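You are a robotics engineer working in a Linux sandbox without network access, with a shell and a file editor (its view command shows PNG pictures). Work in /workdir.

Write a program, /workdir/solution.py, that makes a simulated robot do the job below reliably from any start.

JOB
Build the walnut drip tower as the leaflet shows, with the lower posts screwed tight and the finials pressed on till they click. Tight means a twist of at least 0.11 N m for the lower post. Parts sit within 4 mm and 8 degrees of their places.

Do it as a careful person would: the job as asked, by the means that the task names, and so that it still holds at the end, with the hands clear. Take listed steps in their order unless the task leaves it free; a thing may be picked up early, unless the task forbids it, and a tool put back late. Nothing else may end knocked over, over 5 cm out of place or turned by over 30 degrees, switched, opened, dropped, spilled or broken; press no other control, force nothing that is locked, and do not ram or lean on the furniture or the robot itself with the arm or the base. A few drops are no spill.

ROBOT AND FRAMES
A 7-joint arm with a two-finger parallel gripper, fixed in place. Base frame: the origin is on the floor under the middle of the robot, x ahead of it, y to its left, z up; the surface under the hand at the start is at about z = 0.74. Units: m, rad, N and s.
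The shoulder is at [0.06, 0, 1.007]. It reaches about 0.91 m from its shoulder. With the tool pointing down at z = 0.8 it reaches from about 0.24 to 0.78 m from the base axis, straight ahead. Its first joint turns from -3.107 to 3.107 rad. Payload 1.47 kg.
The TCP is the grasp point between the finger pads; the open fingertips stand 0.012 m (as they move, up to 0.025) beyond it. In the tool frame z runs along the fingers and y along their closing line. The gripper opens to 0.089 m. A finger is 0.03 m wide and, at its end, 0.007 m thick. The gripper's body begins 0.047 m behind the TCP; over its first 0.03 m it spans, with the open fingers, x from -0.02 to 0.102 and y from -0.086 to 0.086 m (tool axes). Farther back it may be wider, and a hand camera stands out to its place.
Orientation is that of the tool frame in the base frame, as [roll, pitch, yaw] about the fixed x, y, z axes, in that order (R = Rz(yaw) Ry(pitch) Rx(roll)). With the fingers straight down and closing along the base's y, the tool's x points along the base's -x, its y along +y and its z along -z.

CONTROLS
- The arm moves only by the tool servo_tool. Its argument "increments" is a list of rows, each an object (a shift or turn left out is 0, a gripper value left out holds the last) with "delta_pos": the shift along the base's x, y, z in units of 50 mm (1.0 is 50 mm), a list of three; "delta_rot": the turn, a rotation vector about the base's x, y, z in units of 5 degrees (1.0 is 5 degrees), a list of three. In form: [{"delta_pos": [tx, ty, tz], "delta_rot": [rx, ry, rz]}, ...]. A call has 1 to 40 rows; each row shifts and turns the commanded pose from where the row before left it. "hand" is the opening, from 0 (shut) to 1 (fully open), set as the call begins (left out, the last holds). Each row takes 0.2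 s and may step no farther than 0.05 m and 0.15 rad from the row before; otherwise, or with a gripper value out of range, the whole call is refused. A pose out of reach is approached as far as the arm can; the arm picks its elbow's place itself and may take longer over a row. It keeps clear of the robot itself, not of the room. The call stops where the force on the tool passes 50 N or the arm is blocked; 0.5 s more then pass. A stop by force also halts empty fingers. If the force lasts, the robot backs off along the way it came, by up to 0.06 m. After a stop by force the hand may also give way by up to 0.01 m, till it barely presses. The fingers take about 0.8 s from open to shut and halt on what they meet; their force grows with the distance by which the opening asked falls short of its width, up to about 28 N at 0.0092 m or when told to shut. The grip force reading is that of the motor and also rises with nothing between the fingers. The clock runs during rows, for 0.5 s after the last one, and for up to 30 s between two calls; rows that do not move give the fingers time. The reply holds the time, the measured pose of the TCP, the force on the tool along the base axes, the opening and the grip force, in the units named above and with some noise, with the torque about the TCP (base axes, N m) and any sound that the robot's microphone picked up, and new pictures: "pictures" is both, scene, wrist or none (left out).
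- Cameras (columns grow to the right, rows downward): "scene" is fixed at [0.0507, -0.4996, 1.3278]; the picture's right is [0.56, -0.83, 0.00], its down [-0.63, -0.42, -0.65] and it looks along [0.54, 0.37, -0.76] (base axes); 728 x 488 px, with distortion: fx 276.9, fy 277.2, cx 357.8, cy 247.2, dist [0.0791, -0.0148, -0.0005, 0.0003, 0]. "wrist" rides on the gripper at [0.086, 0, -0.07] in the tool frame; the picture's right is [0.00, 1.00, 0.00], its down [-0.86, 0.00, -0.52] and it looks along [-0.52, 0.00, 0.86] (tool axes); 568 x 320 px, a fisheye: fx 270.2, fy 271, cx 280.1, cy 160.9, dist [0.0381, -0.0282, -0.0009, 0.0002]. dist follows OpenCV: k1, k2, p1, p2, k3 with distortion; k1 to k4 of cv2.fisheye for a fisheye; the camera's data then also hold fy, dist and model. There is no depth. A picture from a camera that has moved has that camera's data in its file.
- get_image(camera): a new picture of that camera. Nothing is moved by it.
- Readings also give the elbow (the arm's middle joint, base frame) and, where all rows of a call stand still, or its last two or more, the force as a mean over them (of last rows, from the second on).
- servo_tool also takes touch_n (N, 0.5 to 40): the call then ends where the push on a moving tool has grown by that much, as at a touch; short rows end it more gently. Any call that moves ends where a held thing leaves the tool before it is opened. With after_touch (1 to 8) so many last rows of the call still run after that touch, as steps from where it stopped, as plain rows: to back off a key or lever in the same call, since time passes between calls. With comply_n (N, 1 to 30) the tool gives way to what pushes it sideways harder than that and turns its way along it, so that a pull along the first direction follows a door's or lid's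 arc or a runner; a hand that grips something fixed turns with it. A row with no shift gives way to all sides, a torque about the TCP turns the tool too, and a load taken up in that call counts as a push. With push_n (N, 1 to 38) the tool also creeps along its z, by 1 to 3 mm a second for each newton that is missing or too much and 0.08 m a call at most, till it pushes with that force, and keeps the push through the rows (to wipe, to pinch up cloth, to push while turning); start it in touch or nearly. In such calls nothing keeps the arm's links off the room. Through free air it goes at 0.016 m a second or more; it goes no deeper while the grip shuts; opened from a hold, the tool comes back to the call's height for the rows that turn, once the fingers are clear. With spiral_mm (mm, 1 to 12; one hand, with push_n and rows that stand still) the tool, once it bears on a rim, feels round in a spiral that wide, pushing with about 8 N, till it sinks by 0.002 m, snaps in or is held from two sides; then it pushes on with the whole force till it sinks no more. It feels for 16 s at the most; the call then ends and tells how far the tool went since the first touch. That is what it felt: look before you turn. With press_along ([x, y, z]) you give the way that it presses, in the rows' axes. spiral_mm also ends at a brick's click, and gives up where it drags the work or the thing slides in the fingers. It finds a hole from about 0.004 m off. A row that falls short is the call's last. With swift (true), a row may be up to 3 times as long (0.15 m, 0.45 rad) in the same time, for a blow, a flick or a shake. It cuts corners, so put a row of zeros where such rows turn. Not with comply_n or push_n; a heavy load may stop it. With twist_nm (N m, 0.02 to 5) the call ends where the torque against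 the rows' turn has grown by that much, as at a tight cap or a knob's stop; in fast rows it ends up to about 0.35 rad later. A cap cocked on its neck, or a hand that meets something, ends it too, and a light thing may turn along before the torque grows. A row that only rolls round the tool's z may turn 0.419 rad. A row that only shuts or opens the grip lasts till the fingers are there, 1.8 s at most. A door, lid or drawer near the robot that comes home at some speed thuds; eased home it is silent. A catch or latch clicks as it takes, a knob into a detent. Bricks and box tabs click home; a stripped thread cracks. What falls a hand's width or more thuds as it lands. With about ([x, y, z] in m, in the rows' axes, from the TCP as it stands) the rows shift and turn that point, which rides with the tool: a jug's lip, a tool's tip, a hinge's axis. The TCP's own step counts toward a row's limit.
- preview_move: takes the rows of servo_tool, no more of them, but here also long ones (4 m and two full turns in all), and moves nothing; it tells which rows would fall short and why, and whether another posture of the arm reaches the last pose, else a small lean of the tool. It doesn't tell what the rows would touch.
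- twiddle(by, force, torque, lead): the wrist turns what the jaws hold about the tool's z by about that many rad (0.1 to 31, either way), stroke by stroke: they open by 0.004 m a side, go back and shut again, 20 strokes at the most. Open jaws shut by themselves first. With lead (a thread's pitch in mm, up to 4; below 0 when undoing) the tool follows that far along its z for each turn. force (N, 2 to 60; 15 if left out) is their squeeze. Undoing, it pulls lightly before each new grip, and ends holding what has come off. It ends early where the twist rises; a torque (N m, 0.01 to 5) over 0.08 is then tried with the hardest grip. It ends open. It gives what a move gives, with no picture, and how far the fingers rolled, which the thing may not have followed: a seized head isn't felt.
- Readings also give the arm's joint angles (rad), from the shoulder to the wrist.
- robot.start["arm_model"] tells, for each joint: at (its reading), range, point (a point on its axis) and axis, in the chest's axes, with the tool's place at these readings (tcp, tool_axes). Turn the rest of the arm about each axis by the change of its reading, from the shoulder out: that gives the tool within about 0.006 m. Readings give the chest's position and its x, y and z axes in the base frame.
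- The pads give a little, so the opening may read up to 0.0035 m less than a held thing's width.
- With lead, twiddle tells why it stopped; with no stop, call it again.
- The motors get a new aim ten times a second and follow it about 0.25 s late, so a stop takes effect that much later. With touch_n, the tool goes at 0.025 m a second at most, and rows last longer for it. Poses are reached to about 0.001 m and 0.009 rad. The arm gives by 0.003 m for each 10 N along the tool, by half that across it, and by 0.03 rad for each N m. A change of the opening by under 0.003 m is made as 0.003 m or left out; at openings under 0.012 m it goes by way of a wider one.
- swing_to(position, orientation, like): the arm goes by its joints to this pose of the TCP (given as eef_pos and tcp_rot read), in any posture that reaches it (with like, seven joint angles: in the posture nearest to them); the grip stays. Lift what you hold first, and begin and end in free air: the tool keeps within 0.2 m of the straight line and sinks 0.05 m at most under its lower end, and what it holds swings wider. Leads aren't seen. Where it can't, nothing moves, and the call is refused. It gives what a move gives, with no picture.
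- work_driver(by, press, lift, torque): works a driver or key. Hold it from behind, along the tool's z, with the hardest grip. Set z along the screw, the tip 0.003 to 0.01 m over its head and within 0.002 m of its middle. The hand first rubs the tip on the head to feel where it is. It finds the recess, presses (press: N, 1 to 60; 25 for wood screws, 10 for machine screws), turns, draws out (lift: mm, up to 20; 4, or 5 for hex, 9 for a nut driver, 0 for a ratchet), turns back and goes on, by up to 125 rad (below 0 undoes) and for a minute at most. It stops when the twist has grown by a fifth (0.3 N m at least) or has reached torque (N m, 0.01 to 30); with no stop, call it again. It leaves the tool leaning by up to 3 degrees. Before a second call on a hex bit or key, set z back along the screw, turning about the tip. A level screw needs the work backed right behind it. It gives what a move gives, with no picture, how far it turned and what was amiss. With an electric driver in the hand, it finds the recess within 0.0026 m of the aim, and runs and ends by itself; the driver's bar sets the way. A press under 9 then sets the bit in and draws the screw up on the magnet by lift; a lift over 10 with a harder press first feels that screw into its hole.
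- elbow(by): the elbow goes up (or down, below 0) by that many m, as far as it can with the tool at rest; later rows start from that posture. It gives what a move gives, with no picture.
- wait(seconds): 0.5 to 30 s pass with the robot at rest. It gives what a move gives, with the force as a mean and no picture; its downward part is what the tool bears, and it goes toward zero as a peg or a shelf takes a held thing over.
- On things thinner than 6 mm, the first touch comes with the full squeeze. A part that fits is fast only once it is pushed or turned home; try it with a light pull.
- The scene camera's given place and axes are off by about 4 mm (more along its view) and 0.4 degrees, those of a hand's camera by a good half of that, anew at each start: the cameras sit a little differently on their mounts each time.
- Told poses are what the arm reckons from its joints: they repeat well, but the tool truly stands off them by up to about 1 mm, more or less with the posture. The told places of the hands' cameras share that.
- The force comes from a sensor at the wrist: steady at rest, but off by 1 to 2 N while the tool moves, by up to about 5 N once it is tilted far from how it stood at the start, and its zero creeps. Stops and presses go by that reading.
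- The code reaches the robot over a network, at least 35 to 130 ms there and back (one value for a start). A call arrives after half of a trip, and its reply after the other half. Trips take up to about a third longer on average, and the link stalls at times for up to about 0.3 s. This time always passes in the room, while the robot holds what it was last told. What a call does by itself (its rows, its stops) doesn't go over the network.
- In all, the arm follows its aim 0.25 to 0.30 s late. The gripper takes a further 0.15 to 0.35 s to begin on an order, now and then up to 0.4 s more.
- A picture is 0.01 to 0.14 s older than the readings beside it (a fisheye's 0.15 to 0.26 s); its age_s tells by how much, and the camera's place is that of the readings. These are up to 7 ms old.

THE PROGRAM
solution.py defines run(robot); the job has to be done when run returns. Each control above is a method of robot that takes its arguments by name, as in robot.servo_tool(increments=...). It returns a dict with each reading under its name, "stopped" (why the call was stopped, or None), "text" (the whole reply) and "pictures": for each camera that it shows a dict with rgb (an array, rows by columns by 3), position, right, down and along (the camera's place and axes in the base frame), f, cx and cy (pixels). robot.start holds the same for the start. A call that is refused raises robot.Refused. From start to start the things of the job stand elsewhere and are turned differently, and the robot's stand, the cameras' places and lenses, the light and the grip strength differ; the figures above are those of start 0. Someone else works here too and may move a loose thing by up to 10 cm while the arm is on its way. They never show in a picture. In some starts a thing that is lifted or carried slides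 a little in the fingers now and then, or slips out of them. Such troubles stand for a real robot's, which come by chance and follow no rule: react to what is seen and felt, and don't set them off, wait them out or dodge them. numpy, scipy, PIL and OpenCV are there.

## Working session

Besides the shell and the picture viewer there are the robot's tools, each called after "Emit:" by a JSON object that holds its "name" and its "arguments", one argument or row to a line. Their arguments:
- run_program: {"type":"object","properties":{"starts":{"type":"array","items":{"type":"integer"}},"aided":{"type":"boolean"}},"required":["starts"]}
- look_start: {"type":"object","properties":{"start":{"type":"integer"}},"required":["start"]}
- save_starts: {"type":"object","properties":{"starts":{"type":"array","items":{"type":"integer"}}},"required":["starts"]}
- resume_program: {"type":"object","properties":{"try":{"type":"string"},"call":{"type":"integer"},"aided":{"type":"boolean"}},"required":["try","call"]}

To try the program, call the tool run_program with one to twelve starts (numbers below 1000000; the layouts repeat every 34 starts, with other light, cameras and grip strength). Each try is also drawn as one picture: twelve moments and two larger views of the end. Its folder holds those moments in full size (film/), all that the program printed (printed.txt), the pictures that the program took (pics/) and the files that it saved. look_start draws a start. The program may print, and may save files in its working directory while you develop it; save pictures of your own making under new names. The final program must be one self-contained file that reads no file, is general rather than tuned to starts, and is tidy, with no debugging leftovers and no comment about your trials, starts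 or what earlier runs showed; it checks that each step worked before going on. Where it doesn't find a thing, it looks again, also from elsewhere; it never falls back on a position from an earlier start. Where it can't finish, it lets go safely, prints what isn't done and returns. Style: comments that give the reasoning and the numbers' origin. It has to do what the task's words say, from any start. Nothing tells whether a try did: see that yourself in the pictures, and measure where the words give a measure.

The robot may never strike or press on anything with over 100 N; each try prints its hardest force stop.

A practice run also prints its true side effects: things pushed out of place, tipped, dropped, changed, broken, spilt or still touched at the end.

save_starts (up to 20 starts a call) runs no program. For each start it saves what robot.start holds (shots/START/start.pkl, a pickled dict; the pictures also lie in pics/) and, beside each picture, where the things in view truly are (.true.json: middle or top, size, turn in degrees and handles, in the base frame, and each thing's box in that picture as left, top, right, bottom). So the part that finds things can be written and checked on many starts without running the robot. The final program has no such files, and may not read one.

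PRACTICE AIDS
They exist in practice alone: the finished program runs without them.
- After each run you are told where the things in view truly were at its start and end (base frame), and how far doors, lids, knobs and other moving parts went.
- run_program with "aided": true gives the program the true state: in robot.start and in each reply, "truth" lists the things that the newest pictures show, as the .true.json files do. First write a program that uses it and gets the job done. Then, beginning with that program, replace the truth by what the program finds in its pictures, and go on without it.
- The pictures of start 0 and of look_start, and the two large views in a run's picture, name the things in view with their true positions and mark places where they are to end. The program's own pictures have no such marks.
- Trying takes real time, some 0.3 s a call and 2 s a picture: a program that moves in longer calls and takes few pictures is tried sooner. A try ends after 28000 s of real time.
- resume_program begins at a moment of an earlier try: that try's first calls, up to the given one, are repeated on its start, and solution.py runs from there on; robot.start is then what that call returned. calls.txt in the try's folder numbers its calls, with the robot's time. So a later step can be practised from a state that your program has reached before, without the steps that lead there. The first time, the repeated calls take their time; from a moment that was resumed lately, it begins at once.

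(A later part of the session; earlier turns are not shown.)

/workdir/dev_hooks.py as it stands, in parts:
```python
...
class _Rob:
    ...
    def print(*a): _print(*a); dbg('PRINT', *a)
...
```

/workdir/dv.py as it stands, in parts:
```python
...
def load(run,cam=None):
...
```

```bash
cd /workdir; sed -n '/step 1 /,$p' runs/011_start3/trace.txt | head -16 | cut -c1-200; echo ---19; sed -n '/step 3 /,$p' runs/011_start19/trace.txt | head -14| cut -c1-200; echo ---6; sed -n '/step 6 /,$p' runs/011_start6/trace.txt | head -7| cut -c1-200;  echo ---13; tail -6 runs/011_start13/trace.txt | cut -c1-200; echo; for s in 0 6 13 19; do grep -h "fix\|placed" runs/011_start$s/trace.txt | cut -c1-130; done; head -c 600 runs/011_start21/calls.txt; python3 -c "
import pickle;s=pickle.load(open('shots/21/start.pkl','rb'));print(s['eef_pos'],s['tcp_rot'],s['joint angles'],s['pictures']['scene']['position'])"
```

```text
[18 68] ==== step 1 lower post cpu 71 q3 0.016
[18 68] plan pick [75.   0.2 -0. ] place [11.9 -0.   0. ] cost 0.0 at [394.9 546.7 826.1] tilt 0
[20 102]   remeasure lower post 2 [-0.9  0.3 -2.7] tilt 0.5 r 0.64 z 744.9
[20 102]   remeasure lower post 1 [-0.2 -1.4 -0.9] tilt 1.2 r 0.65 z 744.0
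[24 109]   hold [-1.5  1.4 -0.1] [-1.  -0.3 -0. ] support 0.64 w 0.0192
[25 116]   hold [-1.2 -1.  -0. ] [ 0.5 -0.3  0. ] support 0.59 w 0.0187
[25 116]   refit [ 0.2 -0.4  0. ] 0.01 support 0.67
[28 119]     servo_tool 909.0 [-4.8 -2.1  2.2] stops so far: 1, the hardest at 51 N / stopped in row 2: the force on the tool passed its limit at 51 N (the readings are from after the stop)
[29 120]     servo_tool 909.0 [-13.1  -4.3  24.1] stops so far: 1, the hardest at 51 N
[29 120]   lined up [ 3.   0.4 14. ] 0.6
[30 121]     servo_tool 908.7 [-4.5 -2.1  0.4] stops so far: 1, the hardest at 51 N / stopped in row 3: touch
[31 123]     servo_tool 908.8 [-12.6  -5.4  22.6] stops so far: 1, the hardest at 51 N
[32 124]     servo_tool 911.7 [-3.6 -1.5  3.9] stops so far: 2, the hardest at 51 N / stopped in row 2: the force on the tool passed its limit at 51 N (the readings are from after the stop)
[33 125]     servo_tool 911.7 [-1.1 -0.6  0.2] stops so far: 2, the hardest at 51 N / stopped in row 3: touch
[34 127]     servo_tool 909.8 [-12.5  -4.3  24.6] stops so far: 2, the hardest at 51 N
[35 128]     servo_tool 909.7 [-12.1  -5.7  44.4] stops so far: 2, the hardest at 51 N
---19
[59 357] ==== step 3 carafe cpu 232 q3 -0.614
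[59 357] plan pick [15.   0.2 -0. ] place [-31.8  -0.    0. ] cost 0.0 at [516.1 104.6 797.5] tilt 0
[61 364]   remeasure carafe 2 [ 1.8 -0.9 -0.7] tilt 0.4 r 0.36 z 746.8
[61 364]   remeasure carafe 1 [-0.3 -0.2 -0.3] tilt 0.3 r 0.23 z 746.5
[65 370]   hold [ 0.4 -0.2 -1.3] [ 0.3 -0.6  0. ] support 0.47 w 0.0493
[66 380]   hold [-0.7 -0.8 -0.5] [-0.  -0.5 -0. ] support 0.47 w 0.0493
[66 380]   refit [ 0.3 -0.8  0. ] 0.19 support 0.66
[70 384]   lined up [ 0.2 -0.1  0.2] 0.2
[71 385]     servo_tool 863.3 [-0.2 -1.  -1.2] stopped in row 3: touch
[74 388]     servo_tool 863.3 [-0.1 -1.1 -1.1] stopped in row 3: touch
[77 392]     servo_tool 862.9 [ 0.1 -1.2  0. ] stopped in row 3: touch
[80 395]     servo_tool 863.0 [ 0.2 -0.8  0.2] stopped in row 3: touch
[83 399]     servo_tool 863.2 [ 0.1 -0.6  0.2] stopped in row 3: touch
[86 402]     servo_tool 862.9 [ 0.  -0.8  0.2] stopped in row 3: touch
---6
[103 450] ==== step 6 seat ring cpu 69 q3 0.138
[103 450] plan pick [15.   0.6 -0.2] place [39.1 -0.   0. ] cost 0.3 at [592.8  92.2 754.4] tilt 1
[105 454]   remeasure seat ring 2 [ 0.4 -0.4 -0.1] tilt 0.8 r 0.70 z 746.3
[105 454]   remeasure seat ring 1 [-0.3  0.  -0.3] tilt 0.8 r 0.51 z 746.0
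[110 461] PRINT the fingers missed the seat ring
[113 467] ==== step 6 seat ring cpu 70 q3 0.356
[113 467] plan pick [15.   0.2 -0.7] place [39.1 -0.   0. ] cost 0.3 at [593.2  92.3 755.1] tilt 1
---13
[35 242] ==== step 2 lower post cpu 106 q3 0.216
[35 242] plan pick [75.   8.1  0.2] place [44.5  8.   0. ] cost 0.32 at [325.4 660.9 825.2] tilt 0
[37 252]   remeasure lower post 2 [ 0.6  0.7 -0.6] tilt 0.5 r 0.59 z 746.1
[37 252]   remeasure lower post 1 [-0.4 -1.2 -2.1] tilt 0.7 r 0.56 z 744.0
[41 258]   hold [-1.7 -0.8 -0.2] [ 0.9 -0.6  0.1] support 0.7 w 0.0199
[41 258] PRINT Not finished: no free way for the arm

[18 65] fix [-1.1  1.2 -2.3 -4.8 -0.8  3.2] trays 2 holders 3 clutter [[210.0, 267.0], [171.0, 183.0]]
[36 229] placed lower post [-0.5  0.9 -1.1] tilt 0.6 rating 0.62
[53 366] placed lower post [-1.1 -0.  -0. ] tilt 0.6 rating 0.66
[68 397] placed carafe [ 0.2 -1.6  2.5] tilt 1.2 rating 0.51
[86 429] placed carafe cover [ 2.4 -1.3  0. ] tilt 0.5 rating 0.57
[101 460] placed shelf [ 0.9 -0.3  0.9] tilt 0.9 rating 0.79
[18 66] fix [ 2.1  1.7 -8.2 -1.7 -0.3  4.4] trays 2 holders 3 clutter [[208.0, 267.0], [219.0, 117.0]]
[38 233] placed lower post [ 0.1  0.2 -0.2] tilt 0.2 rating 0.64
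[58 362] placed lower post [0.4 0.1 0.4] tilt 0.2 rating 0.5
[73 392] placed carafe [ 0.3 -0.1  1.5] tilt 0.5 rating 0.41
[88 421] placed carafe cover [ 0.7 -0.5  0.5] tilt 0.4 rating 0.58
[103 450] placed shelf [ 0.6 -0.2  0.8] tilt 0.5 rating 0.75
[18 70] fix [ 0.5  0.5  1.3 -3.   0.9  1.7] trays 2 holders 3 clutter [[214.0, 261.0], [81.0, 165.0]]
[35 242] placed lower post [-0.   0.5  0.7] tilt 0.4 rating 0.41
[22 68] fix [ 2.8 -0.4 -3.1 -4.1  4.4  1.3] trays 2 holders 1 clutter [[267.0, 213.0], [102.0, 93.0]]
[42 228] placed lower post [0.1 0.2 0.1] tilt 0.5 rating 0.67
[59 357] placed lower post [-0.  0. -0.] tilt 0.0 rating -1
1 1.3 s servo_tool
[0.4625, -0.0133, 1.0404] [3.14, -0.001, -3.14] [1.429, 1.058, -2.103, 2.016, 0.869, 1.761, 2.342] [0.0508 0.6496 1.3279]
```

```bash
cd /workdir && ls && wc -l src/*.py && cat src/10_geom.py src/20_shapes.py
```

```text
dev_hooks.py
dev_survey.py
dv.py
ed.py
fix006.pkl
fix008.pkl
geo.py
kin0.py
lib0.py
m1.py
m2.py
mk.py
mont.py
pics
runs
shots
showlog.py
solution.py
src
start0
t_core.py
t_find.py
t_lie.py
t_stock.py
tab.py
tab2.py
v
   90 src/10_geom.py
  179 src/20_shapes.py
  245 src/30_arm.py
  253 src/40_sight.py
  139 src/50_find.py
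  107 src/60_plan.py
  431 src/70_job.py
 1444 total
from collections import namedtuple
from itertools import product

import cv2
import numpy as np
from scipy import ndimage
from scipy.spatial.transform import Rotation

MM = 0.001
DEG = np.pi / 180
UP = np.array([0.0, 0.0, 1.0])


# ---------------------------------------------------------------- geometry

def unit(v):
    v = np.asarray(v, float)
    return v / (np.linalg.norm(v, axis=-1, keepdims=True) + 1e-12)


def cross(a, b):
    return np.array([a[1] * b[2] - a[2] * b[1], a[2] * b[0] - a[0] * b[2], a[0] * b[1] - a[1] * b[0]])


def turn(vector):
    """The rotation matrix of a rotation vector."""
    return Rotation.from_rotvec(np.asarray(vector, float)).as_matrix()


def turn_between(old, new):
    """The rotation vector that carries one orientation into another."""
    return Rotation.from_matrix(new @ old.T).as_rotvec()


def heading(angle):
    return np.array([np.cos(angle), np.sin(angle), 0.0])


def bearing(v):
    return np.arctan2(v[1], v[0])


def wrap(angle):
    return (angle + np.pi) % (2 * np.pi) - np.pi


def angle_between(a, b):
    return np.arccos(np.clip(unit(a) @ unit(b), -1, 1))


class Pose:
    """A place and an orientation."""

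    def __init__(self, p, R=None):
        self.p = np.array(p, float)
        self.R = np.eye(3) if R is None else np.array(R, float)

    def __matmul__(self, other):
        return Pose(self.p + self.R @ other.p, self.R @ other.R)

    def inverse(self):
        return Pose(-self.R.T @ self.p, self.R.T)

    def apply(self, points):
        return np.asarray(points, float) @ self.R.T + self.p

    def local(self, points):
        return (np.asarray(points, float) - self.p) @ self.R

    def shifted(self, shift):
        return Pose(self.p + shift, self.R)

    def raised(self, height):
        return self.shifted(UP * height)

    def nudged(self, six):
        """Shifted and turned about its own origin, along the outer axes."""
        return Pose(self.p + six[:3], turn(six[3:]) @ self.R)

    @property
    def axis(self):
        return self.R[:, 2]

    @property
    def tilt(self):
        return angle_between(self.axis, UP)

    @property
    def yaw(self):
        return bearing(self.R[:, 0])


# ------------------------------------------------------------------ shapes
# Sizes are in mm, measured on the parts. A shape's origin is the middle of its
# foot when it stands as in the leaflet.

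def circle(radius, height, x=0.0):
    """Points on a level circle, about 4 mm apart, and their tangents."""
    count = int(np.clip(2 * np.pi * radius / (4 * MM), 12, 44))
    a = np.arange(count) * 2 * np.pi / count
    c, s = np.cos(a), np.sin(a)
    return np.c_[x + radius * c, radius * s, 0 * a + height], np.c_[-s, c, 0 * a]


def segment(start, end):
    """Points on a straight edge, about 4 mm apart, and their tangents."""
    start, end = np.array(start, float), np.array(end, float)
    count = int(np.clip(np.linalg.norm(end - start) / (4 * MM), 2, 30))
    share = (np.arange(count)[:, None] + 0.5) / count
    return start + share * (end - start), np.tile(unit(end - start), (count, 1))


def joined(edges):
    return tuple(np.vstack(column) for column in zip(*edges))


def inner_points(shape):
    """Points inside the material: from any side, they show the part's colour."""
    box = np.random.default_rng(0).uniform(-1, 1, (4000, 3)) * [shape.radius, shape.radius, shape.height / 2]
    points = box + shape.middle
    return points[shape.distance(points) < -0.7 * MM][:150]


class Turned:
    """A part with an axis of revolution.

    outside and bore run upward as (radius, height); rims are the circles that
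    show as edges in a picture.
    """
    round = True
    CELL = 0.5 * MM
    PAD = 20 * MM

    def __init__(self, name, outside, bore, rims, colour):
        self.name, self.colour = name, colour
        self.outside = np.array(outside) * MM
        self.rims = np.array(rims) * MM
        self.radius, self.height = self.outside.max(0)
        self.middle = UP * self.height / 2
        self.bound = np.hypot(self.radius, self.height / 2)
        self.edges = joined([circle(*rim) for rim in self.rims])
        r = np.arange(0, self.radius + self.PAD, self.CELL)[:, None]
        z = np.arange(-self.PAD, self.height + self.PAD, self.CELL) + self.CELL / 2
        solid = r < np.interp(z, *self.outside.T[::-1], left=0, right=0)
        if bore:
            solid &= r >= np.interp(z, *np.array(bore).T[::-1] * MM, left=0, right=0)
        edt = ndimage.distance_transform_edt
        self.field = np.where(solid, 0.5 - edt(solid), edt(~solid) - 0.5) * self.CELL
        heights = np.union1d(self.outside[:, 1], np.arange(0, self.height, 12 * MM))
        rings = [(np.interp(h, *self.outside.T[::-1]), h) for h in heights]
        self.skin = joined([circle(*ring) for ring in rings + list(self.outside)])[0][::2]
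        self.core = inner_points(self)

    def distance(self, points):
        """Signed distance of points (own frame) from the material."""
        r, z = np.hypot(points[..., 0], points[..., 1]), points[..., 2] + self.PAD
        i = np.minimum(r / self.CELL + 0.5, self.field.shape[0] - 1).astype(int)
        j = np.clip(z / self.CELL, 0, self.field.shape[1] - 1).astype(int)
        beyond = np.hypot(np.maximum(r - self.radius, 0),
                          np.maximum(abs(points[..., 2] - self.height / 2) - self.height / 2, 0))
        return np.where(beyond > self.PAD, beyond, self.field[i, j])

    def contour(self, eye):
        """The rims, and the lines where the flanks turn away from the eye."""
        edges = [self.edges]
        for (r0, z0), (r1, z1) in zip(self.outside, self.outside[1:]):
            if z1 - z0 < 4 * MM:
                continue
            cosine = (r0 + (r1 - r0) / (z1 - z0) * (eye[2] - z0)) / (np.hypot(*eye[:2]) + 1e-9)
            if abs(cosine) < 0.95:
                for side in (-1, 1):
                    out = heading(bearing(eye) + side * np.arccos(cosine))
                    edges.append(segment(out * r0 + UP * z0, out * r1 + UP * z1))
        return joined(edges)

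    def depth_below(self, axis):
        """How far the part reaches below its origin when its axis points this way."""
        return max(self.outside @ [np.hypot(*axis[:2]), -axis[2]])


class Board:
    """A flat, oblong part; rims are circles on it as (radius, height, x)."""
    round = False

    def __init__(self, name, size, rims, colour, hole=0.0, inset=0.0):
        self.name, self.colour, self.hole = name, colour, hole * MM
        self.half = np.array(size) * MM / 2
        self.height = size[2] * MM
        self.radius = np.hypot(*self.half[:2])
        self.middle = UP * self.height / 2
        self.bound = np.linalg.norm(self.half)
        self.rims = np.array(rims).reshape(-1, 3) * MM
        x, y, z = *(self.half[:2] - inset * MM), self.height - inset * MM
        corners = np.array([(x, y, z), (-x, y, z), (-x, -y, z), (x, -y, z)])
        sides = [segment(a, b) for a, b in zip(corners, np.roll(corners, 1, 0))]
        self.edges = joined(sides + [circle(*rim) for rim in self.rims])
        top = joined(sides)[0][::2]
        self.skin = np.vstack([top, top * [1, 1, 0]])
        self.core = inner_points(self)

    def distance(self, points):
        q = abs(points - self.middle) - self.half
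        box = np.linalg.norm(np.maximum(q, 0), axis=-1) + np.minimum(q.max(-1), 0)
        return np.maximum(box, self.hole - np.hypot(points[..., 0], points[..., 1]))

    def contour(self, eye):
        return self.edges

    def depth_below(self, axis):
        return 0.0


class Tray(Board):
    """A shallow tray: a floor and a rim, which is taken twice as wide as it is."""
    FLOOR = 6 * MM
    RIM = 8 * MM

    def distance(self, points):
        inside = (self.half[:2] - self.RIM - abs(points[..., :2])).min(-1)
        return np.maximum(super().distance(points), np.minimum(inside, points[..., 2] - self.FLOOR))


POST_X = 72 * MM        # studs and shelf holes lie this far from the middle

BASE = Board("base", (190, 120, 18), [(44.7, 20.5, 0), (42.1, 20.5, 0)], "wood", inset=0.4)
SHELF = Board("shelf", (184, 58, 10), [(22, 10, 0), (5.5, 10, 72), (5.5, 10, -72)], "wood", hole=22)
LOWER_POST = Turned("lower post", [(10, 0), (10, 122), (4.8, 122), (4.8, 157)], [],
                    [(10, 122), (4.4, 156.5)], "wood brass")
UPPER_POST = Turned("upper post", [(10, 0), (10, 128), (4.8, 128), (4.8, 148)], [],
                    [(10, 128), (4.4, 147.5)], "dark brass")
CARAFE = Turned("carafe", [(40.5, 0), (40.5, 50), (24, 78), (24, 100)],
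                [(38.5, 4), (38.5, 50), (22, 78), (22, 100)], [(40, 1), (24, 100), (22, 100)], "glass")
COVER = Turned("carafe cover", [(20, 0), (20, 8), (27, 8), (27, 15)], [(7, 0), (7, 15)],
               [(27, 8), (27, 15), (7, 15)], "dark")
RING = Turned("seat ring", [(21.5, 0), (21.5, 9), (27, 9), (27, 16)], [(18, 0), (18, 16)],
              [(27, 9), (27, 16), (18, 16), (18, 0)], "white")
BREW_GLASS = Turned("brew glass", [(3, 0), (3, 8), (17, 10), (17, 19), (28, 26), (28, 94)],
                    [(15, 22), (26, 28), (26, 94)], [(28, 26), (28, 94), (26, 94)], "glass")
FILTER = Turned("stone filter", [(24, 0), (24, 4), (2.5, 4), (2.5, 45), (6, 45), (6, 58)], [],
                [(24, 4), (20, 4), (6, 57)], "white stone")
DISH = Turned("shower dish", [(24.5, 0), (24.5, 5), (29.5, 5), (29.5, 16)],
              [(23, 2), (23, 7), (28, 8), (28, 16)], [(29.5, 5), (29.5, 16)], "copper glint")
FINIAL = Turned("finial", [(10.5, 0), (10.5, 11), (9.5, 17), (6.5, 22)], [],
                [(10.5, 0), (10.5, 11)], "brass glint")
VALVE = Turned("drip valve", [(2.7, 0), (2.7, 8), (5, 8), (5, 26), (17.5, 26), (17.5, 40), (24, 40), (24, 48)],
               [(15, 30), (15, 48)], [(17.5, 26), (24, 40), (24, 48), (15, 48)], "brass glint")
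WATER_GLASS = Turned("water glass", [(13.5, 0), (13.5, 14), (30, 24), (30, 96)],
                     [(12, 16), (28, 26), (28, 96)], [(30, 24), (30, 96), (28, 96)], "glass")
LID = Turned("lid", [(27, 0), (27, 6), (30.5, 6), (30.5, 10), (9, 13), (9, 28)], [],
             [(30.5, 6), (30.5, 10), (8, 28)], "wood")
HOLDERS = [Turned("holder", [(radius, 0), (radius, height)], [(radius - 3.5, 0), (radius - 3.5, height)],
                  [(radius, 0), (radius, height), (radius - 3.5, height)], "holder")
           for radius, height in ((22.5, 22), (23, 39), (18, 10))]
BASE.hub = Turned("brass ring", [(42, 17), (42, 20.5)], [], BASE.rims[:, :2] / MM, "wood")
SHELF.hub = Turned("shelf hole", [(29, 6.5), (29, 10)], [(22, 6.5), (22, 10)], [(22, 10)], "wood")


class Thing:
    """A shape at a place in the room."""

    def __init__(self, shape, pose):
        self.shape, self.pose = shape, pose

    @property
    def middle(self):
        return self.pose.apply(self.shape.middle)

    def distance(self, points):
        return self.shape.distance(self.pose.local(points))
```

```bash
cd /workdir && cat src/30_arm.py
```

```text
# ----------------------------------------------------------- hand and arm

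TABLE = 0.74
SHOULDER = np.array([0.06, 0.0, 1.007])
FULL_OPENING = 0.089
FLIP = np.diag([1.0, -1.0, -1.0])
# The hand camera in the tool frame; its columns are right, down and along.
LENS = Pose([0.086, 0, -0.07], [[0, -0.8556, -0.5176], [1, 0, 0], [0, -0.5176, 0.8556]])
LENS_TILT = 31.2 * DEG


def hand_pose(p, yaw, lean=0.0, roll=0.0):
    """The hand pointing down, its camera on the side yaw; a lean lifts the camera."""
    return Pose(p, Rotation.from_euler("ZYX", [yaw, -lean, roll]).as_matrix() @ FLIP)


def hand_angles(pose):
    yaw, pitch, roll = Rotation.from_matrix(pose.R @ FLIP).as_euler("ZYX")
    return yaw, -pitch, roll


def outward(p):
    return bearing(p - SHOULDER)


def tip_depth(width):
    """How far the fingertips stand beyond the TCP: they swing on 55 mm links."""
    return np.sqrt(0.055 ** 2 - (width / 2 - 0.009) ** 2) - 0.030


def hand_balls(width):
    """The hand as balls (x, y, z, radius) in the tool frame; the fingertips come first."""
    tip, pad = tip_depth(width), width / 2
    balls = [(x, side * (pad + y), tip - z, 0.0) for side in (-1, 1)
             for x in np.linspace(-0.015, 0.015, 5) for y in (0, 0.007) for z in (0, 0.007, 0.015)]
    for side in (-1, 1):
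        for x in (-0.01, 0, 0.01):
            balls += [(x, side * (pad + 0.006), tip - 0.025, 0.006), (x, side * (pad + 0.009), tip - 0.039, 0.009)]
        balls += [(0, side * (pad + 0.016), tip - 0.058, 0.016), (0, side * (pad + 0.028), tip - 0.08, 0.015)]
    balls += [(0, y, -0.07, 0.024) for y in (-0.032, -0.011, 0.011, 0.032)]
    balls += [(0, y, z, 0.036) for y in (-0.02, 0.02) for z in (-0.095, -0.13)]
    balls += [(0, 0, z, 0.044) for z in (-0.17, -0.21, -0.25)]
    balls += [(-0.043, 0, -0.088, 0.024), (-0.043, 0, -0.113, 0.024)]          # sensor box
    balls += [(0.05, 0, -0.115, 0.012), (0.07, 0, -0.10, 0.012), (0.093, 0, -0.081, 0.025)]  # camera
    return np.array(balls)


def arm_posture(pose):
    """Joint angles with the elbow up, the arm's spare reach, and balls along its links.

    Link lengths are those of robot.start["arm_model"]. The wrist lies 0.247 m
    behind the TCP and 0.076 m to the side, in the plane of forearm and tool.
    """
    upper, fore = np.hypot(0.0525, 0.293), np.hypot(0.0775, 0.3425)
    z = pose.axis
    forearm = heading(outward(pose.p))
    for _ in range(8):
        side = unit(forearm - (forearm @ z) * z)
        wrist = pose.p - 0.247 * z - 0.076 * side
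        v = wrist - SHOULDER
        out, span = heading(bearing(v)), np.linalg.norm(v)
        d = np.clip(span, 0.06, upper + fore)
        slope = np.arctan2(np.hypot(*v[:2]), v[2])
        first = slope - np.arccos(min(1, (upper ** 2 + d * d - fore ** 2) / (2 * upper * d)))
        second = slope + np.arccos(min(1, (fore ** 2 + d * d - upper ** 2) / (2 * fore * d))) + 0.2225
        before, forearm = forearm, out * np.sin(second) + UP * np.cos(second)
    normal, hinge = cross(UP, out), cross(side, z)
    q = np.array([bearing(v), first - 0.1773, 0, second - first + 0.1773,
                  np.arctan2(cross(normal, hinge) @ forearm, normal @ hinge), angle_between(forearm, z),
                  np.arctan2(cross(side, pose.R[:, 0]) @ z, side @ pose.R[:, 0])])
    # Keep off the joints' limits and the straight wrist, where the arm has to whirl.
    usable = (q[3] < 3.08 and abs(q[4]) < 1.9 and 0.3 < q[5] < 2.9 and abs(q[6]) < 2.9
              and angle_between(before, forearm) < 0.05)
    elbow = SHOULDER + upper * (out * np.sin(first) + UP * np.cos(first))
    links = np.vstack([np.linspace(SHOULDER, elbow, 5), np.linspace(elbow, wrist, 7)])
    return q, (upper + fore - span if usable else -1.0), np.c_[links, np.full(12, 0.07)]


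def in_reach(pose, spare=0.006):
    return arm_posture(pose)[1] >= spare


def to_polar(pose):
    """Bearing, distance and height from the shoulder's axis, and the hand's angles to that bearing."""
    yaw, lean, roll = hand_angles(pose)
    v = pose.p - SHOULDER
    return np.array([bearing(v), np.hypot(*v[:2]), pose.p[2], wrap(yaw - bearing(v)), lean, roll])


def from_polar(c):
    p = SHOULDER * [1, 1, 0] + heading(c[0]) * c[1] + UP * c[2]
    return hand_pose(p, c[0] + c[3], c[4], c[5])


def arc(start, end, step):
    """Poses from start to end that go round the shoulder and never wind the wrist past its stop."""
    a, b = to_polar(start), to_polar(end)
    d = b - a
    length = np.linalg.norm([d[0] * max(a[1], b[1]), d[1], d[2]])
    swing = np.linalg.norm([d[0] + d[3], d[4], d[5]]) + abs(d[5]) / 2
    count = int(np.ceil(max(length / step, swing / 0.14, 1e-6)))
    return [from_polar(a + d * k / count) for k in range(1, count + 1)]


def line(start, end, step):
    shift, swing = end.p - start.p, turn_between(start.R, end.R)
    count = int(np.ceil(max(np.linalg.norm(shift) / step, np.linalg.norm(swing) / 0.14, 1e-6)))
    return [start.nudged(np.r_[shift, swing] * k / count) for k in range(1, count + 1)]


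class Trouble(Exception):
    """A step did not go as it should."""


class Room:
    """What the arm has to keep clear of."""

    def __init__(self):
        self.fixtures, self.loose, self.tower = [], [], []

    @property
    def things(self):
        return self.fixtures + self.loose + self.tower

    def gap(self, balls, ignore=()):
        """The least distance of these balls (x, y, z, radius) from anything, up to 5 cm."""
        balls = balls.reshape(-1, 4)
        least = min(0.05, (balls[:, 2] - balls[:, 3]).min() - TABLE)
        for thing in self.things:
            if thing not in ignore:
                near = np.linalg.norm(balls[:, :3] - thing.middle, axis=1) - balls[:, 3] < thing.shape.bound + least
                if near.any():
                    least = min(least, (thing.distance(balls[near, :3]) - balls[near, 3]).min())
        return least

    def gap_along(self, poses, balls, ignore=()):
        """The least gap of the hand's balls and of the arm over some poses; -1 if one is out of reach."""
        placed = []
        for pose in poses:
            _, spare, links = arm_posture(pose)
            if spare < 0.001:
                return -1.0
            placed += [np.c_[pose.apply(balls[:, :3]), balls[:, 3]], links]
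        return self.gap(np.vstack(placed), ignore)

    def route(self, start, goal, balls, ignore=()):
        """Poses of a free way: straight on if possible, else over the top, drawn in as far as reach asks."""
        ends = min(self.gap_along([pose], balls, ignore) for pose in (start, goal))
        low = max(start.p[2], goal.p[2])
        plans = [[]] + [[(z, pull)] for z in np.arange(low, 1.36, 0.04) for pull in (1.0, 0.45, 0.32)]
        best, best_gap = None, -1.0
        for plan in plans:
            stops = [start]
            for z, pull in plan:
                for end in (start, goal):
                    c = to_polar(end)
                    c[2] = z
                    lifted = from_polar(c)
                    c[1] = min(c[1], pull)
                    while c[1] > 0.3 and not in_reach(from_polar(c)):
                        c[1] -= 0.02
                    via = [from_polar(c)]
                    if pull < 1 and in_reach(lifted):
                        via.insert(0 if end is start else 1, lifted)
                    stops += via
            stops.append(goal)
            legs = [(a, b) for a, b in zip(stops, stops[1:]) if abs(to_polar(a) - to_polar(b)).max() > 1e-4]
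            fine = [pose for leg in legs for pose in arc(*leg, 0.012)] or [goal]
            # Near its ends a way may be as tight as the ends are; elsewhere it keeps 3 cm.
            away = [pose for pose in fine if min(np.linalg.norm(pose.p - end.p) for end in (start, goal)) > 0.045]
            gap = self.gap_along(fine, balls, ignore)
            if gap < min(0.8 * ends, ends - 0.001, 0.02) and ends > -1:
                continue
            if gap > -1 and away:
                gap = self.gap_along(away, balls, ignore)
            elif gap > -1:
                gap = 0.05
            if gap > best_gap:
                best, best_gap = legs, gap
            if gap >= 0.03:
                break
        if best_gap < 0.008:
            raise Trouble("no free way for the arm")
        return best


class Arm:
    """The robot's controls, in terms of poses.

    Rows move the commanded pose, and the joints settle up to 0.6 mm off it, now
    to this side, now to that. So aim, the estimate of that pose, follows the
    readings only slowly; going by each reading would double the scatter.
    """

    def __init__(self, robot):
        self.robot = robot
        self.read(robot.start)

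    def read(self, reply, aim=None):
        self.reply = reply
        self.pose = Pose(reply["eef_pos"], Rotation.from_euler("xyz", reply["tcp_rot"]).as_matrix())
        self.width = reply["gripper_width"]
        self.force = np.array(reply.get("mean force", reply["wrist_force"]))
        self.stopped = reply["stopped"]
        self.aim = self.pose
        if aim and not self.stopped:
            miss = np.r_[self.pose.p - aim.p, turn_between(aim.R, self.pose.R)]
            if np.linalg.norm(miss[:3]) < 2.5 * MM and np.linalg.norm(miss[3:]) < 0.02:
                self.aim = aim.nudged(0.3 * miss)

    def follow(self, poses, rest=0, width=None, look=False, **options):
        """Go through poses, one row each, then rest for some rows. True if nothing stopped the arm."""
        poses = list(poses)
        poses += [poses[-1] if poses else self.aim] * rest
        if width is not None:
            options["hand"] = float(np.clip(width / FULL_OPENING, 0, 1))
        while poses:
            part, poses = poses[:40], poses[40:]
            rows = [{} if new is old else {"delta_pos": ((new.p - old.p) / 0.05).tolist(),
                                           "delta_rot": (turn_between(old.R, new.R) / (5 * DEG)).tolist()}
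                    for old, new in zip([self.aim] + part, part)]
            if look and not poses:
                options["pictures"] = "wrist"
            self.read(self.robot.servo_tool(increments=rows, **options), part[-1])
            if self.stopped:
                return False
            if poses:
                poses[:1] = line(self.aim, poses[0], 0.048)
        return True

    def straight(self, goal, step=0.02, **options):
        return self.follow(line(self.aim, goal, step), **options)

    def shift(self, by, step=0.02, **options):
        return self.straight(self.aim.shifted(by), step, **options)

    def grip(self, width, **options):
        self.follow([], rest=1, width=width, **options)

    def lift_elbow(self):
        """Long moves let the elbow drift sideways, and the ways are planned with it on top."""
        if np.linalg.norm(self.reply["elbow"] - arm_posture(self.pose)[2][4, :3]) > 0.06:
            self.read(self.robot.elbow(by=0.15))
```

```bash
cd /workdir && cat src/40_sight.py src/50_find.py
```

```text
# ---------------------------------------------------------------- pictures

class Camera:
    """What all hand pictures of a run share: the mount's error and the colour balance."""

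    def __init__(self):
        self.fix = np.zeros(6)
        self.gain = np.ones(3, np.float32)


class View:
    """A picture of the hand camera."""
    ZOOM = 2            # the edge field has this many cells to a pixel

    def __init__(self, camera, picture, hand, width):
        self.camera, self.picture, self.hand, self.width = camera, picture, hand, width
        self.told = Pose(picture["position"], np.column_stack([picture[k] for k in ("right", "down", "along")]))
        self.rgb = picture["rgb"].astype(np.float32)
        # The square root evens out the grain and gives dark parts their due.
        self.tone = 16 * np.sqrt(self.rgb + 8)
        self.clear, self.fields = self.clear_pixels(), {}
        self.grain = np.median(abs(self.tensor())[self.clear > 0])

    def lens(self, fix=None):
        fix = self.camera.fix if fix is None else fix
        return self.told @ Pose(fix[:3], turn(fix[3:]))

    def project(self, points, lens=None):
        x, y, z = np.moveaxis((lens or self.lens()).local(points), -1, 0)
        picture, r = self.picture, np.hypot(x, y) + 1e-12
        t = np.minimum(np.arctan2(r, z), 1.4)
        scale = t * np.polyval([*picture["dist"][::-1], 1], t * t) / r
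        return np.stack([picture["cx"] + picture["f"] * scale * x, picture["cy"] + picture["fy"] * scale * y], -1)

    def clear_pixels(self):
        """The pixels that show the room: inside the image circle and not on a finger."""
        rows, columns = self.rgb.shape[:2]
        clear = np.zeros((rows, columns), np.uint8)
        cv2.circle(clear, (int(self.picture["cx"]), int(self.picture["cy"])), int(1.04 * self.picture["f"]), 1, -1)
        for block in finger_blocks(self.width):
            outline = cv2.convexHull(self.project(self.hand.apply(block)).astype(np.int32))
            cv2.fillConvexPoly(clear, outline, 0)
        return cv2.erode(clear, np.ones((5, 5), np.uint8), borderValue=0)

    def at(self, image, uv, how=cv2.INTER_LINEAR):
        uv = uv.astype(np.float32)
        if uv.ndim == 2:
            return cv2.remap(image, uv[None], None, how)[0]
        return cv2.remap(image, uv, None, how)

    def shows(self, uv):
        return self.at(self.clear, uv, cv2.INTER_NEAREST) > 0

    def colours(self, uv):
        return self.at(self.rgb, uv) * self.camera.gain

    def tensor(self):
        """The squared gradient as a complex number, so with twice its direction."""
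        smooth = cv2.GaussianBlur(self.tone, None, 0.6)
        return ((cv2.Scharr(smooth, -1, 1, 0) + 1j * cv2.Scharr(smooth, -1, 0, 1)) ** 2).mean(-1) / 32 ** 2

    def field(self, tint):
        """For finding a part of this colour: the edges, and where the colour shows.

        An edge's strength saturates, so that weak ones count too; glass makes
        none but weak ones. The doubled direction makes light-to-dark and
        dark-to-light alike, and lets grain and cloth average out.
        """
        if tint not in self.fields:
            edges = self.tensor()
            square = abs(edges)
            edges *= self.clear / (square + 3 * self.grain)
            if tint == "glass":
                edges *= faintness(np.sqrt(ndimage.maximum_filter(square, 3)))
            mask = self.clear * tinted(self.rgb * self.camera.gain, tint)
            self.fields[tint] = (ndimage.zoom(edges.astype(np.complex64), self.ZOOM, order=1, mode="nearest", grid_mode=True),
                                 np.kron(mask, np.ones((self.ZOOM,) * 2, np.uint8)))
        return self.fields[tint]


def faintness(slope):
    """1 for an edge that glass could make, falling to 0 for stronger ones."""
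    return 1 / (1 + (slope / 13) ** 4)


def finger_blocks(width):
    """The fingers and their links as convex sets of corners in the tool frame, for masking pictures."""
    tip, pad = tip_depth(width), width / 2
    sections = [(0.015, pad, pad + 0.007, tip), (0.015, pad, pad + 0.013, tip - 0.03),
                (0.016, pad, pad + 0.024, tip - 0.04), (0.018, 0, 0.055, -0.065), (0.03, 0, 0.06, -0.09)]
    return [np.array([(x, side * y, z) for half, inner, outer, z in pair for x in (-half, 0, half)
                      for y in np.linspace(inner, outer, 3)])
            for side in (-1, 1) for pair in zip(sections, sections[1:])]


# Colours, with the table balanced to TABLE_GREEN, as bounds on
# brightness, log(red / green) and log(green / blue).
TABLE_GREEN = np.float32([100, 125, 100])
TINTS = {"table": [(45, -0.32, 0.14), (200, -0.16, 0.32)],
         "tray": [(30, -0.26, -0.12), (190, -0.08, 0.09)],
         "wood": [(20, 0.10, 0.18), (170, 0.40, 0.60)],
         "white": [(125, -0.14, 0.0), (500, 0.06, 0.28)],
         "dark": [(0, -0.30, -0.10), (92, 0.08, 0.30)],
         "holder": [(0, -0.45, -0.35), (125, -0.05, 0.12)],
         "glass": [(60, -0.22, 0.06), (500, 0.0, 0.20)],
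         "stone": [(60, -0.10, 0.08), (500, 0.08, 0.34)],
         "glint": [(215, -0.25, 0.10), (500, 0.30, 1.00)],
         "any": [(0, -9, -9), (999, 9, 9)],
         "copper": [(30, 0.08, 0.22), (500, 1.20, 1.20)],
         "brass": [(25, -0.10, 0.42), (500, 0.30, 3.00)]}


def tinted(colours, tint):
    """Which colours have the tint, or one of several that it names."""
    logs = np.log(colours + 1)
    marks = np.stack([colours.mean(-1), logs[..., 0] - logs[..., 1], logs[..., 1] - logs[..., 2]], -1)
    return np.any([((marks >= TINTS[name][0]) & (marks <= TINTS[name][1])).all(-1) for name in tint.split()], 0)


def tint_of(thing):
    """Standing glass takes any colour from behind it; lying, it shows as a pale veil."""
    return "any" if thing.shape.colour == "glass" and thing.pose.tilt < 0.3 else thing.shape.colour


def hidden(points, eye, blockers):
    """Which points lie behind one of the opaque blockers, seen from the eye."""
    rays, behind = unit(eye - points), np.zeros(len(points), bool)
    for thing in blockers:
        if thing.shape.colour in ("glass", None):
            continue
        bound, offset = thing.shape.bound, thing.middle - points
        along = (offset * rays).sum(1)
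        near = np.flatnonzero((along > -bound) & ((offset ** 2).sum(1) - along ** 2 < bound ** 2) & ~behind)
        if len(near):
            steps = np.maximum(along[near] - bound, 1.5 * MM)[:, None] + np.arange(0, 2 * bound, 2.5 * MM)
            inside = thing.distance(points[near, None] + steps[..., None] * rays[near, None])
            behind[near] = inside.min(1) < -0.6 * MM
    return behind


def outline(things, view, others=()):
    """The points of the things' edges that a picture should show, and their tangents."""
    eye, edges = view.lens().p, []
    for thing in things:
        points, tangents = thing.shape.contour(thing.pose.local(eye))
        edges.append((thing.pose.apply(points), tangents @ thing.pose.R.T))
    points, tangents = joined(edges)
    keep = view.shows(view.project(points))
    keep[keep] = ~hidden(points[keep], eye, [*things, *others])
    return points[keep], tangents[keep]


def find_edges(view, points, tangents, reach, glass):
    """The picture's edges within reach (pixels) across an outline: places, normals, weights, offsets."""
    uv = view.project(points)
    along = unit(view.project(points + 1e-4 * tangents) - uv)
    normal = along[:, ::-1] * [1, -1]
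    steps = np.arange(-reach - 2, reach + 2.01, 0.25)
    across = uv[:, None] + steps[:, None] * normal[:, None]
    strips = [view.at(view.tone, across + side * along[:, None], cv2.INTER_CUBIC) for side in (-1, 0, 1)]
    slope = np.linalg.norm(ndimage.gaussian_filter1d(sum(strips) / 3, 2.2, axis=1, order=1), axis=2) * 4
    askew = np.linalg.norm(ndimage.gaussian_filter1d(strips[2] - strips[0], 2.2, axis=1), axis=2) / 2
    peak = (slope >= np.roll(slope, 1, 1)) & (slope > np.roll(slope, -1, 1)) & (abs(steps) <= reach)
    strength = peak * view.shows(across) * slope ** 2 / (slope ** 2 + 4 * askew ** 2 + 4 * view.grain)
    if glass:
        strength *= 0.3 + 0.7 * faintness(slope)
    best = np.clip((strength * np.exp(-(steps / reach) ** 2)).argmax(1), 1, len(steps) - 2)
    rows = np.arange(len(uv))
    a, b, c = (slope[rows, best + k] for k in (-1, 0, 1))
    offset = steps[best] + 0.25 * np.clip(0.5 * (a - c) / np.minimum(a - 2 * b + c, -1e-6), -1, 1)
    return uv + offset[:, None] * normal, normal, strength[rows, best], offset


def fit(things, views, spread, others=(), reaches=(4, 3, 2, 1.5, 1.2), mount=None):
    """Move the things as one so that their outlines meet the pictures' edges.

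    spread holds how far they may be off: three shifts and three turns about the
    first one's middle, along the base's axes. With mount, a like spread for the
    camera, its error is found as well. Returns the moved things, and the share
    of their outlines that then lies on edges.
    """
    camera, pivot = views[0].camera, Pose(things[0].middle)
    glass = tint_of(things[0]) == "glass"
    sigma = np.r_[spread, np.zeros(6) if mount is None else mount]
    free, x, told = np.flatnonzero(sigma), np.zeros(12), camera.fix

    def motion(x):
        return pivot.nudged(x[:6]) @ pivot.inverse()

    def sightings(reach):
        moved = [Thing(thing.shape, motion(x) @ thing.pose) for thing in things]
        seen = []
        for view in views:
            points, tangents = outline(moved, view, others)
            if len(points):
                seen.append((view, motion(x).local(points), *find_edges(view, points, tangents, reach, glass)))
        return moved, seen

    def misses(x):
        move = motion(x)
        return np.concatenate([((view.project(move.apply(points), view.lens(told + x[6:])) - uv) * normal).sum(1)
                               for view, points, uv, normal, _, _ in seen])

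    for reach in reaches:
        _, seen = sightings(reach)
        if not seen:
            return things, 0.0
        strength = np.concatenate([s[4] for s in seen])
        miss = misses(x)
        slopes = np.column_stack([(misses(x + np.eye(12)[k] * sigma[k] * 0.01) - miss) / 0.01 for k in free])
        step = np.zeros(len(free))
        for _ in range(4):
            # Neighbouring points err alike, so each counts as if it were a whole pixel unsure.
            weight = strength / (1 + ((miss + slopes @ step) / (0.35 * reach)) ** 2)
            step = -np.linalg.solve(slopes.T @ (weight[:, None] * slopes) + np.eye(len(free)),
                                    slopes.T @ (weight * miss) + x[free] / sigma[free])
        x[free] += step * sigma[free]
        camera.fix = told + x[6:]
    moved, seen = sightings(1.2)
    hits = [strength * np.exp(-offset ** 2) for *_, strength, offset in seen]
    return moved, sum(h.sum() for h in hits) / (sum(map(len, hits)) + 10)


def best_views(views, point, count):
    """The pictures that show a point largest and most squarely."""
    def merit(view):
        around = point + 0.025 * np.array([(0, 0, 0), (1, 0, 0), (-1, 0, 0), (0, 1, 0), (0, -1, 0)])
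        line_of_sight = view.told.p - point
        return view.shows(view.project(around)).mean() * line_of_sight[2] / (line_of_sight @ line_of_sight)
    merits = np.array([merit(view) for view in views])
    return [views[k] for k in np.argsort(-merits)[:count] if merits[k] > max(0.3 * merits.max(), 0)]


def match(thing, views, offsets):
    """How well a thing's outline and colour fit the pictures, for each of some small level offsets."""
    def look_up(image, points):
        uv, by_x, by_y = view.project(points + 1e-3 * np.eye(3, k=-1)[:, None])
        moved = uv + np.tensordot(offsets[:, :2], np.array([by_x - uv, by_y - uv]) / 1e-3, 1)
        cells = ((moved + 0.5) * view.ZOOM).astype(np.int32)
        return image.take(cells[..., 1] * image.shape[1] + cells[..., 0], mode="clip")

    edge_sum, colour_sum, count = np.zeros(len(offsets)), 0, 10
    for view in views:
        points, tangents = outline([thing], view)
        if len(points):
            edges, mask = view.field(tint_of(thing))
            facing = -(unit(view.project(points + 1e-4 * tangents) - view.project(points)) @ [1, -1j]) ** 2
            edge_sum += (look_up(edges, points) @ facing.astype(np.complex64)).real
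            colour_sum += look_up(mask, thing.pose.apply(thing.shape.core[:50])).mean(1) * len(points)
            count += len(points)
    return edge_sum / count * (0.3 + 0.7 * (colour_sum / count) ** 2)


# ------------------------------------------------------------ finding parts

class Chart:
    """The table from above: for each cell and colour, the share of the pictures that show it there."""
    CELL = 3 * MM
    CORNER = np.array([-0.25, -0.9, TABLE + 0.008])

    def __init__(self, views):
        x, y = np.mgrid[0:1.25:self.CELL, 0:1.8:self.CELL]
        self.points = self.CORNER + np.stack([x, y, 0 * x], -1)
        seen, votes = np.zeros(x.shape), {tint: np.zeros(x.shape) for tint in TINTS}
        for view in views:
            uv = view.project(self.points)
            weight = view.shows(uv) * unit(view.told.p - self.points)[..., 2] ** 2
            seen += weight
            colours = view.colours(uv)
            for tint in TINTS:
                votes[tint] += weight * tinted(colours, tint)
        self.seen = seen > 0.1
        self.share = {tint: votes[tint] / (seen + 1e-6) * self.seen for tint in TINTS}

    def disc(self, diameter):
        return cv2.getStructuringElement(cv2.MORPH_ELLIPSE, (int(diameter / self.CELL) | 1,) * 2)

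    def patches(self, mask, least_width):
        """The outlines of a mask's patches, largest first."""
        mask = cv2.morphologyEx(mask.astype(np.uint8), cv2.MORPH_OPEN, self.disc(least_width))
        outlines = cv2.findContours(mask, cv2.RETR_EXTERNAL, cv2.CHAIN_APPROX_SIMPLE)[0]
        return sorted(outlines, key=cv2.contourArea, reverse=True)

    def table_top(self):
        """The cells of the table: the rectangle round the green patches."""
        green = [patch for patch in self.patches(self.share["table"] > 0.6, 0.04)
                 if cv2.contourArea(patch) * self.CELL ** 2 > 0.008]
        top = np.zeros(self.seen.shape, np.uint8)
        if green:
            cv2.fillConvexPoly(top, cv2.boxPoints(cv2.minAreaRect(np.vstack(green))).astype(np.int32), 1)
        return top > 0

    def box(self, patch, height, kind=Board):
        """The box round a patch, standing on the table."""
        (y, x), (width, length), angle = cv2.minAreaRect(patch)
        shape = kind("furniture", np.array([length * self.CELL, width * self.CELL, height]) / MM, [], None)
        middle = [*self.CORNER[:2] + self.CELL * np.array([x, y]), TABLE]
        return Thing(shape, Pose(middle, turn(-UP * angle * DEG)))

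    def trays(self):
        patches = self.patches((self.share["tray"] > 0.4) & self.table_top(), 0.009)
        return [self.box(patch, 0.012, Tray) for patch in patches
                if cv2.contourArea(cv2.convexHull(patch)) * self.CELL ** 2 > 0.06]

    def clutter(self, known):
        """Boxes round whatever else takes up a hand's width of the table."""
        other = self.table_top() & self.seen & (self.share["table"] < 0.1)
        for thing in known:
            other[other] = thing.distance(self.points[other]) > 0.012
        return [self.box(patch, 0.10) for patch in self.patches(other, 0.09)]

    def spots(self, tint, area):
        """Places, one tile apart, near which a part of this colour may be."""
        if tint != "glass":
            area = area & (sum(self.share[name] for name in tint.split()) > 0.35)
        step = int(TILE / self.CELL)
        near = cv2.dilate((area & self.seen).astype(np.uint8), np.ones((step + 4, step + 4), np.uint8))
        return self.points[::step, ::step][near[::step, ::step] > 0]


TILE = 0.045
OFFSETS = np.array([(x, y, 0) for x in np.arange(-0.024, 0.025, 0.002) for y in np.arange(-0.024, 0.025, 0.002)])


def resting(shape, tilt, yaw, spot):
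    """The shape with its middle over a spot and its lowest point on it."""
    R = turn(UP * yaw) @ turn([0, tilt, 0])
    return Thing(shape, Pose(spot - R @ shape.middle * [1, 1, 0] + UP * shape.depth_below(R[:, 2]), R))


def gleam_share(thing, views, others):
    """How much of a glass's mouth shows as a line that is brighter than both its sides."""
    points, tangents = circle(thing.shape.outside[-1, 0] - 1 * MM, thing.shape.height)
    points, tangents, hits, count = thing.pose.apply(points), tangents @ thing.pose.R.T, 0, 10
    for view in views:
        uv = view.project(points)
        along = unit(view.project(points + 1e-4 * tangents) - uv)
        line, *sides = (sum(view.at(view.tone, uv + k * along + side * along[:, ::-1] * [1, -1]).mean(-1)
                            for k in (-1.5, 0, 1.5)) / 3 for side in (0, -2.5, 2.5))
        shown = view.shows(uv) & ~hidden(points, view.told.p, others)
        hits, count = hits + (shown & (line > np.maximum(*sides) + 0.5)).sum(), count + shown.sum()
    return hits / count


def colour_share(thing, views, others=()):
    """How much of the thing shows in its own colour."""
    points, hits, count = thing.pose.apply(thing.shape.core), 0, 1
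    for view in views:
        uv = view.project(points)
        shown = view.shows(uv) & ~hidden(points, view.told.p, others)
        hits, count = hits + (tinted(view.colours(uv), thing.shape.colour) & shown).sum(), count + shown.sum()
    return hits / count


def settle(thing, views, others=(), shift=0.004, lean=0.03):
    """Fit a thing that is roughly placed, and rate the result by its edges and its colour."""
    near = best_views(views, thing.middle, 4)
    if not near:
        return thing, 0.0
    (thing,), support = fit([thing], near, [shift] * 3 + [lean, lean, max(lean, 0.03)], others)
    if tint_of(thing) == "any":
        return thing, support * min(1.0, gleam_share(thing, near, others) / 0.55)
    return thing, support * min(1.0, colour_share(thing, near, others) / 0.9) ** 2


def search(shape, views, spots, tilts, others=(), keep=6):
    """The best fits of a shape that rests near one of the spots at one of the tilts, as (rating, thing)."""
    guesses = []
    for spot in spots:
        near = best_views(views, spot + UP * min(shape.radius, shape.height / 2), 3)
        for tilt in tilts:
            if not shape.round:
                # A board's round middle is found first, then the way it is turned.
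                score = match(Thing(shape.hub, Pose(spot)), near, OFFSETS)
                if score.max() > 0.08:
                    turned = [resting(shape, 0, yaw, spot + OFFSETS[score.argmax()])
                              for yaw in np.arange(0, np.pi, 3 * DEG)]
                    guesses += [(match(thing, near, OFFSETS[:1] * 0)[0], thing) for thing in turned]
                continue
            for yaw in np.arange(0, 2 * np.pi, 15 * DEG) if np.sin(tilt) > 0.01 else [0]:
                thing = resting(shape, tilt, yaw, spot)
                score = match(thing, near, OFFSETS)
                guesses.append((score.max(), Thing(shape, thing.pose.shifted(OFFSETS[score.argmax()]))))
    found, tried = [], []
    for _, thing in sorted(guesses, key=lambda guess: -guess[0]):
        if len(found) < keep and not any(np.linalg.norm(thing.middle - old.middle) < 0.012
                                         and angle_between(thing.pose.axis, old.pose.axis) < 0.4 for old in tried):
            tried.append(thing)
            found.append(settle(thing, views, others, lean=0.03 if np.sin(thing.pose.tilt) < 0.01 else 0.15)[::-1])
    return sorted(found, key=lambda pair: -pair[0])
```

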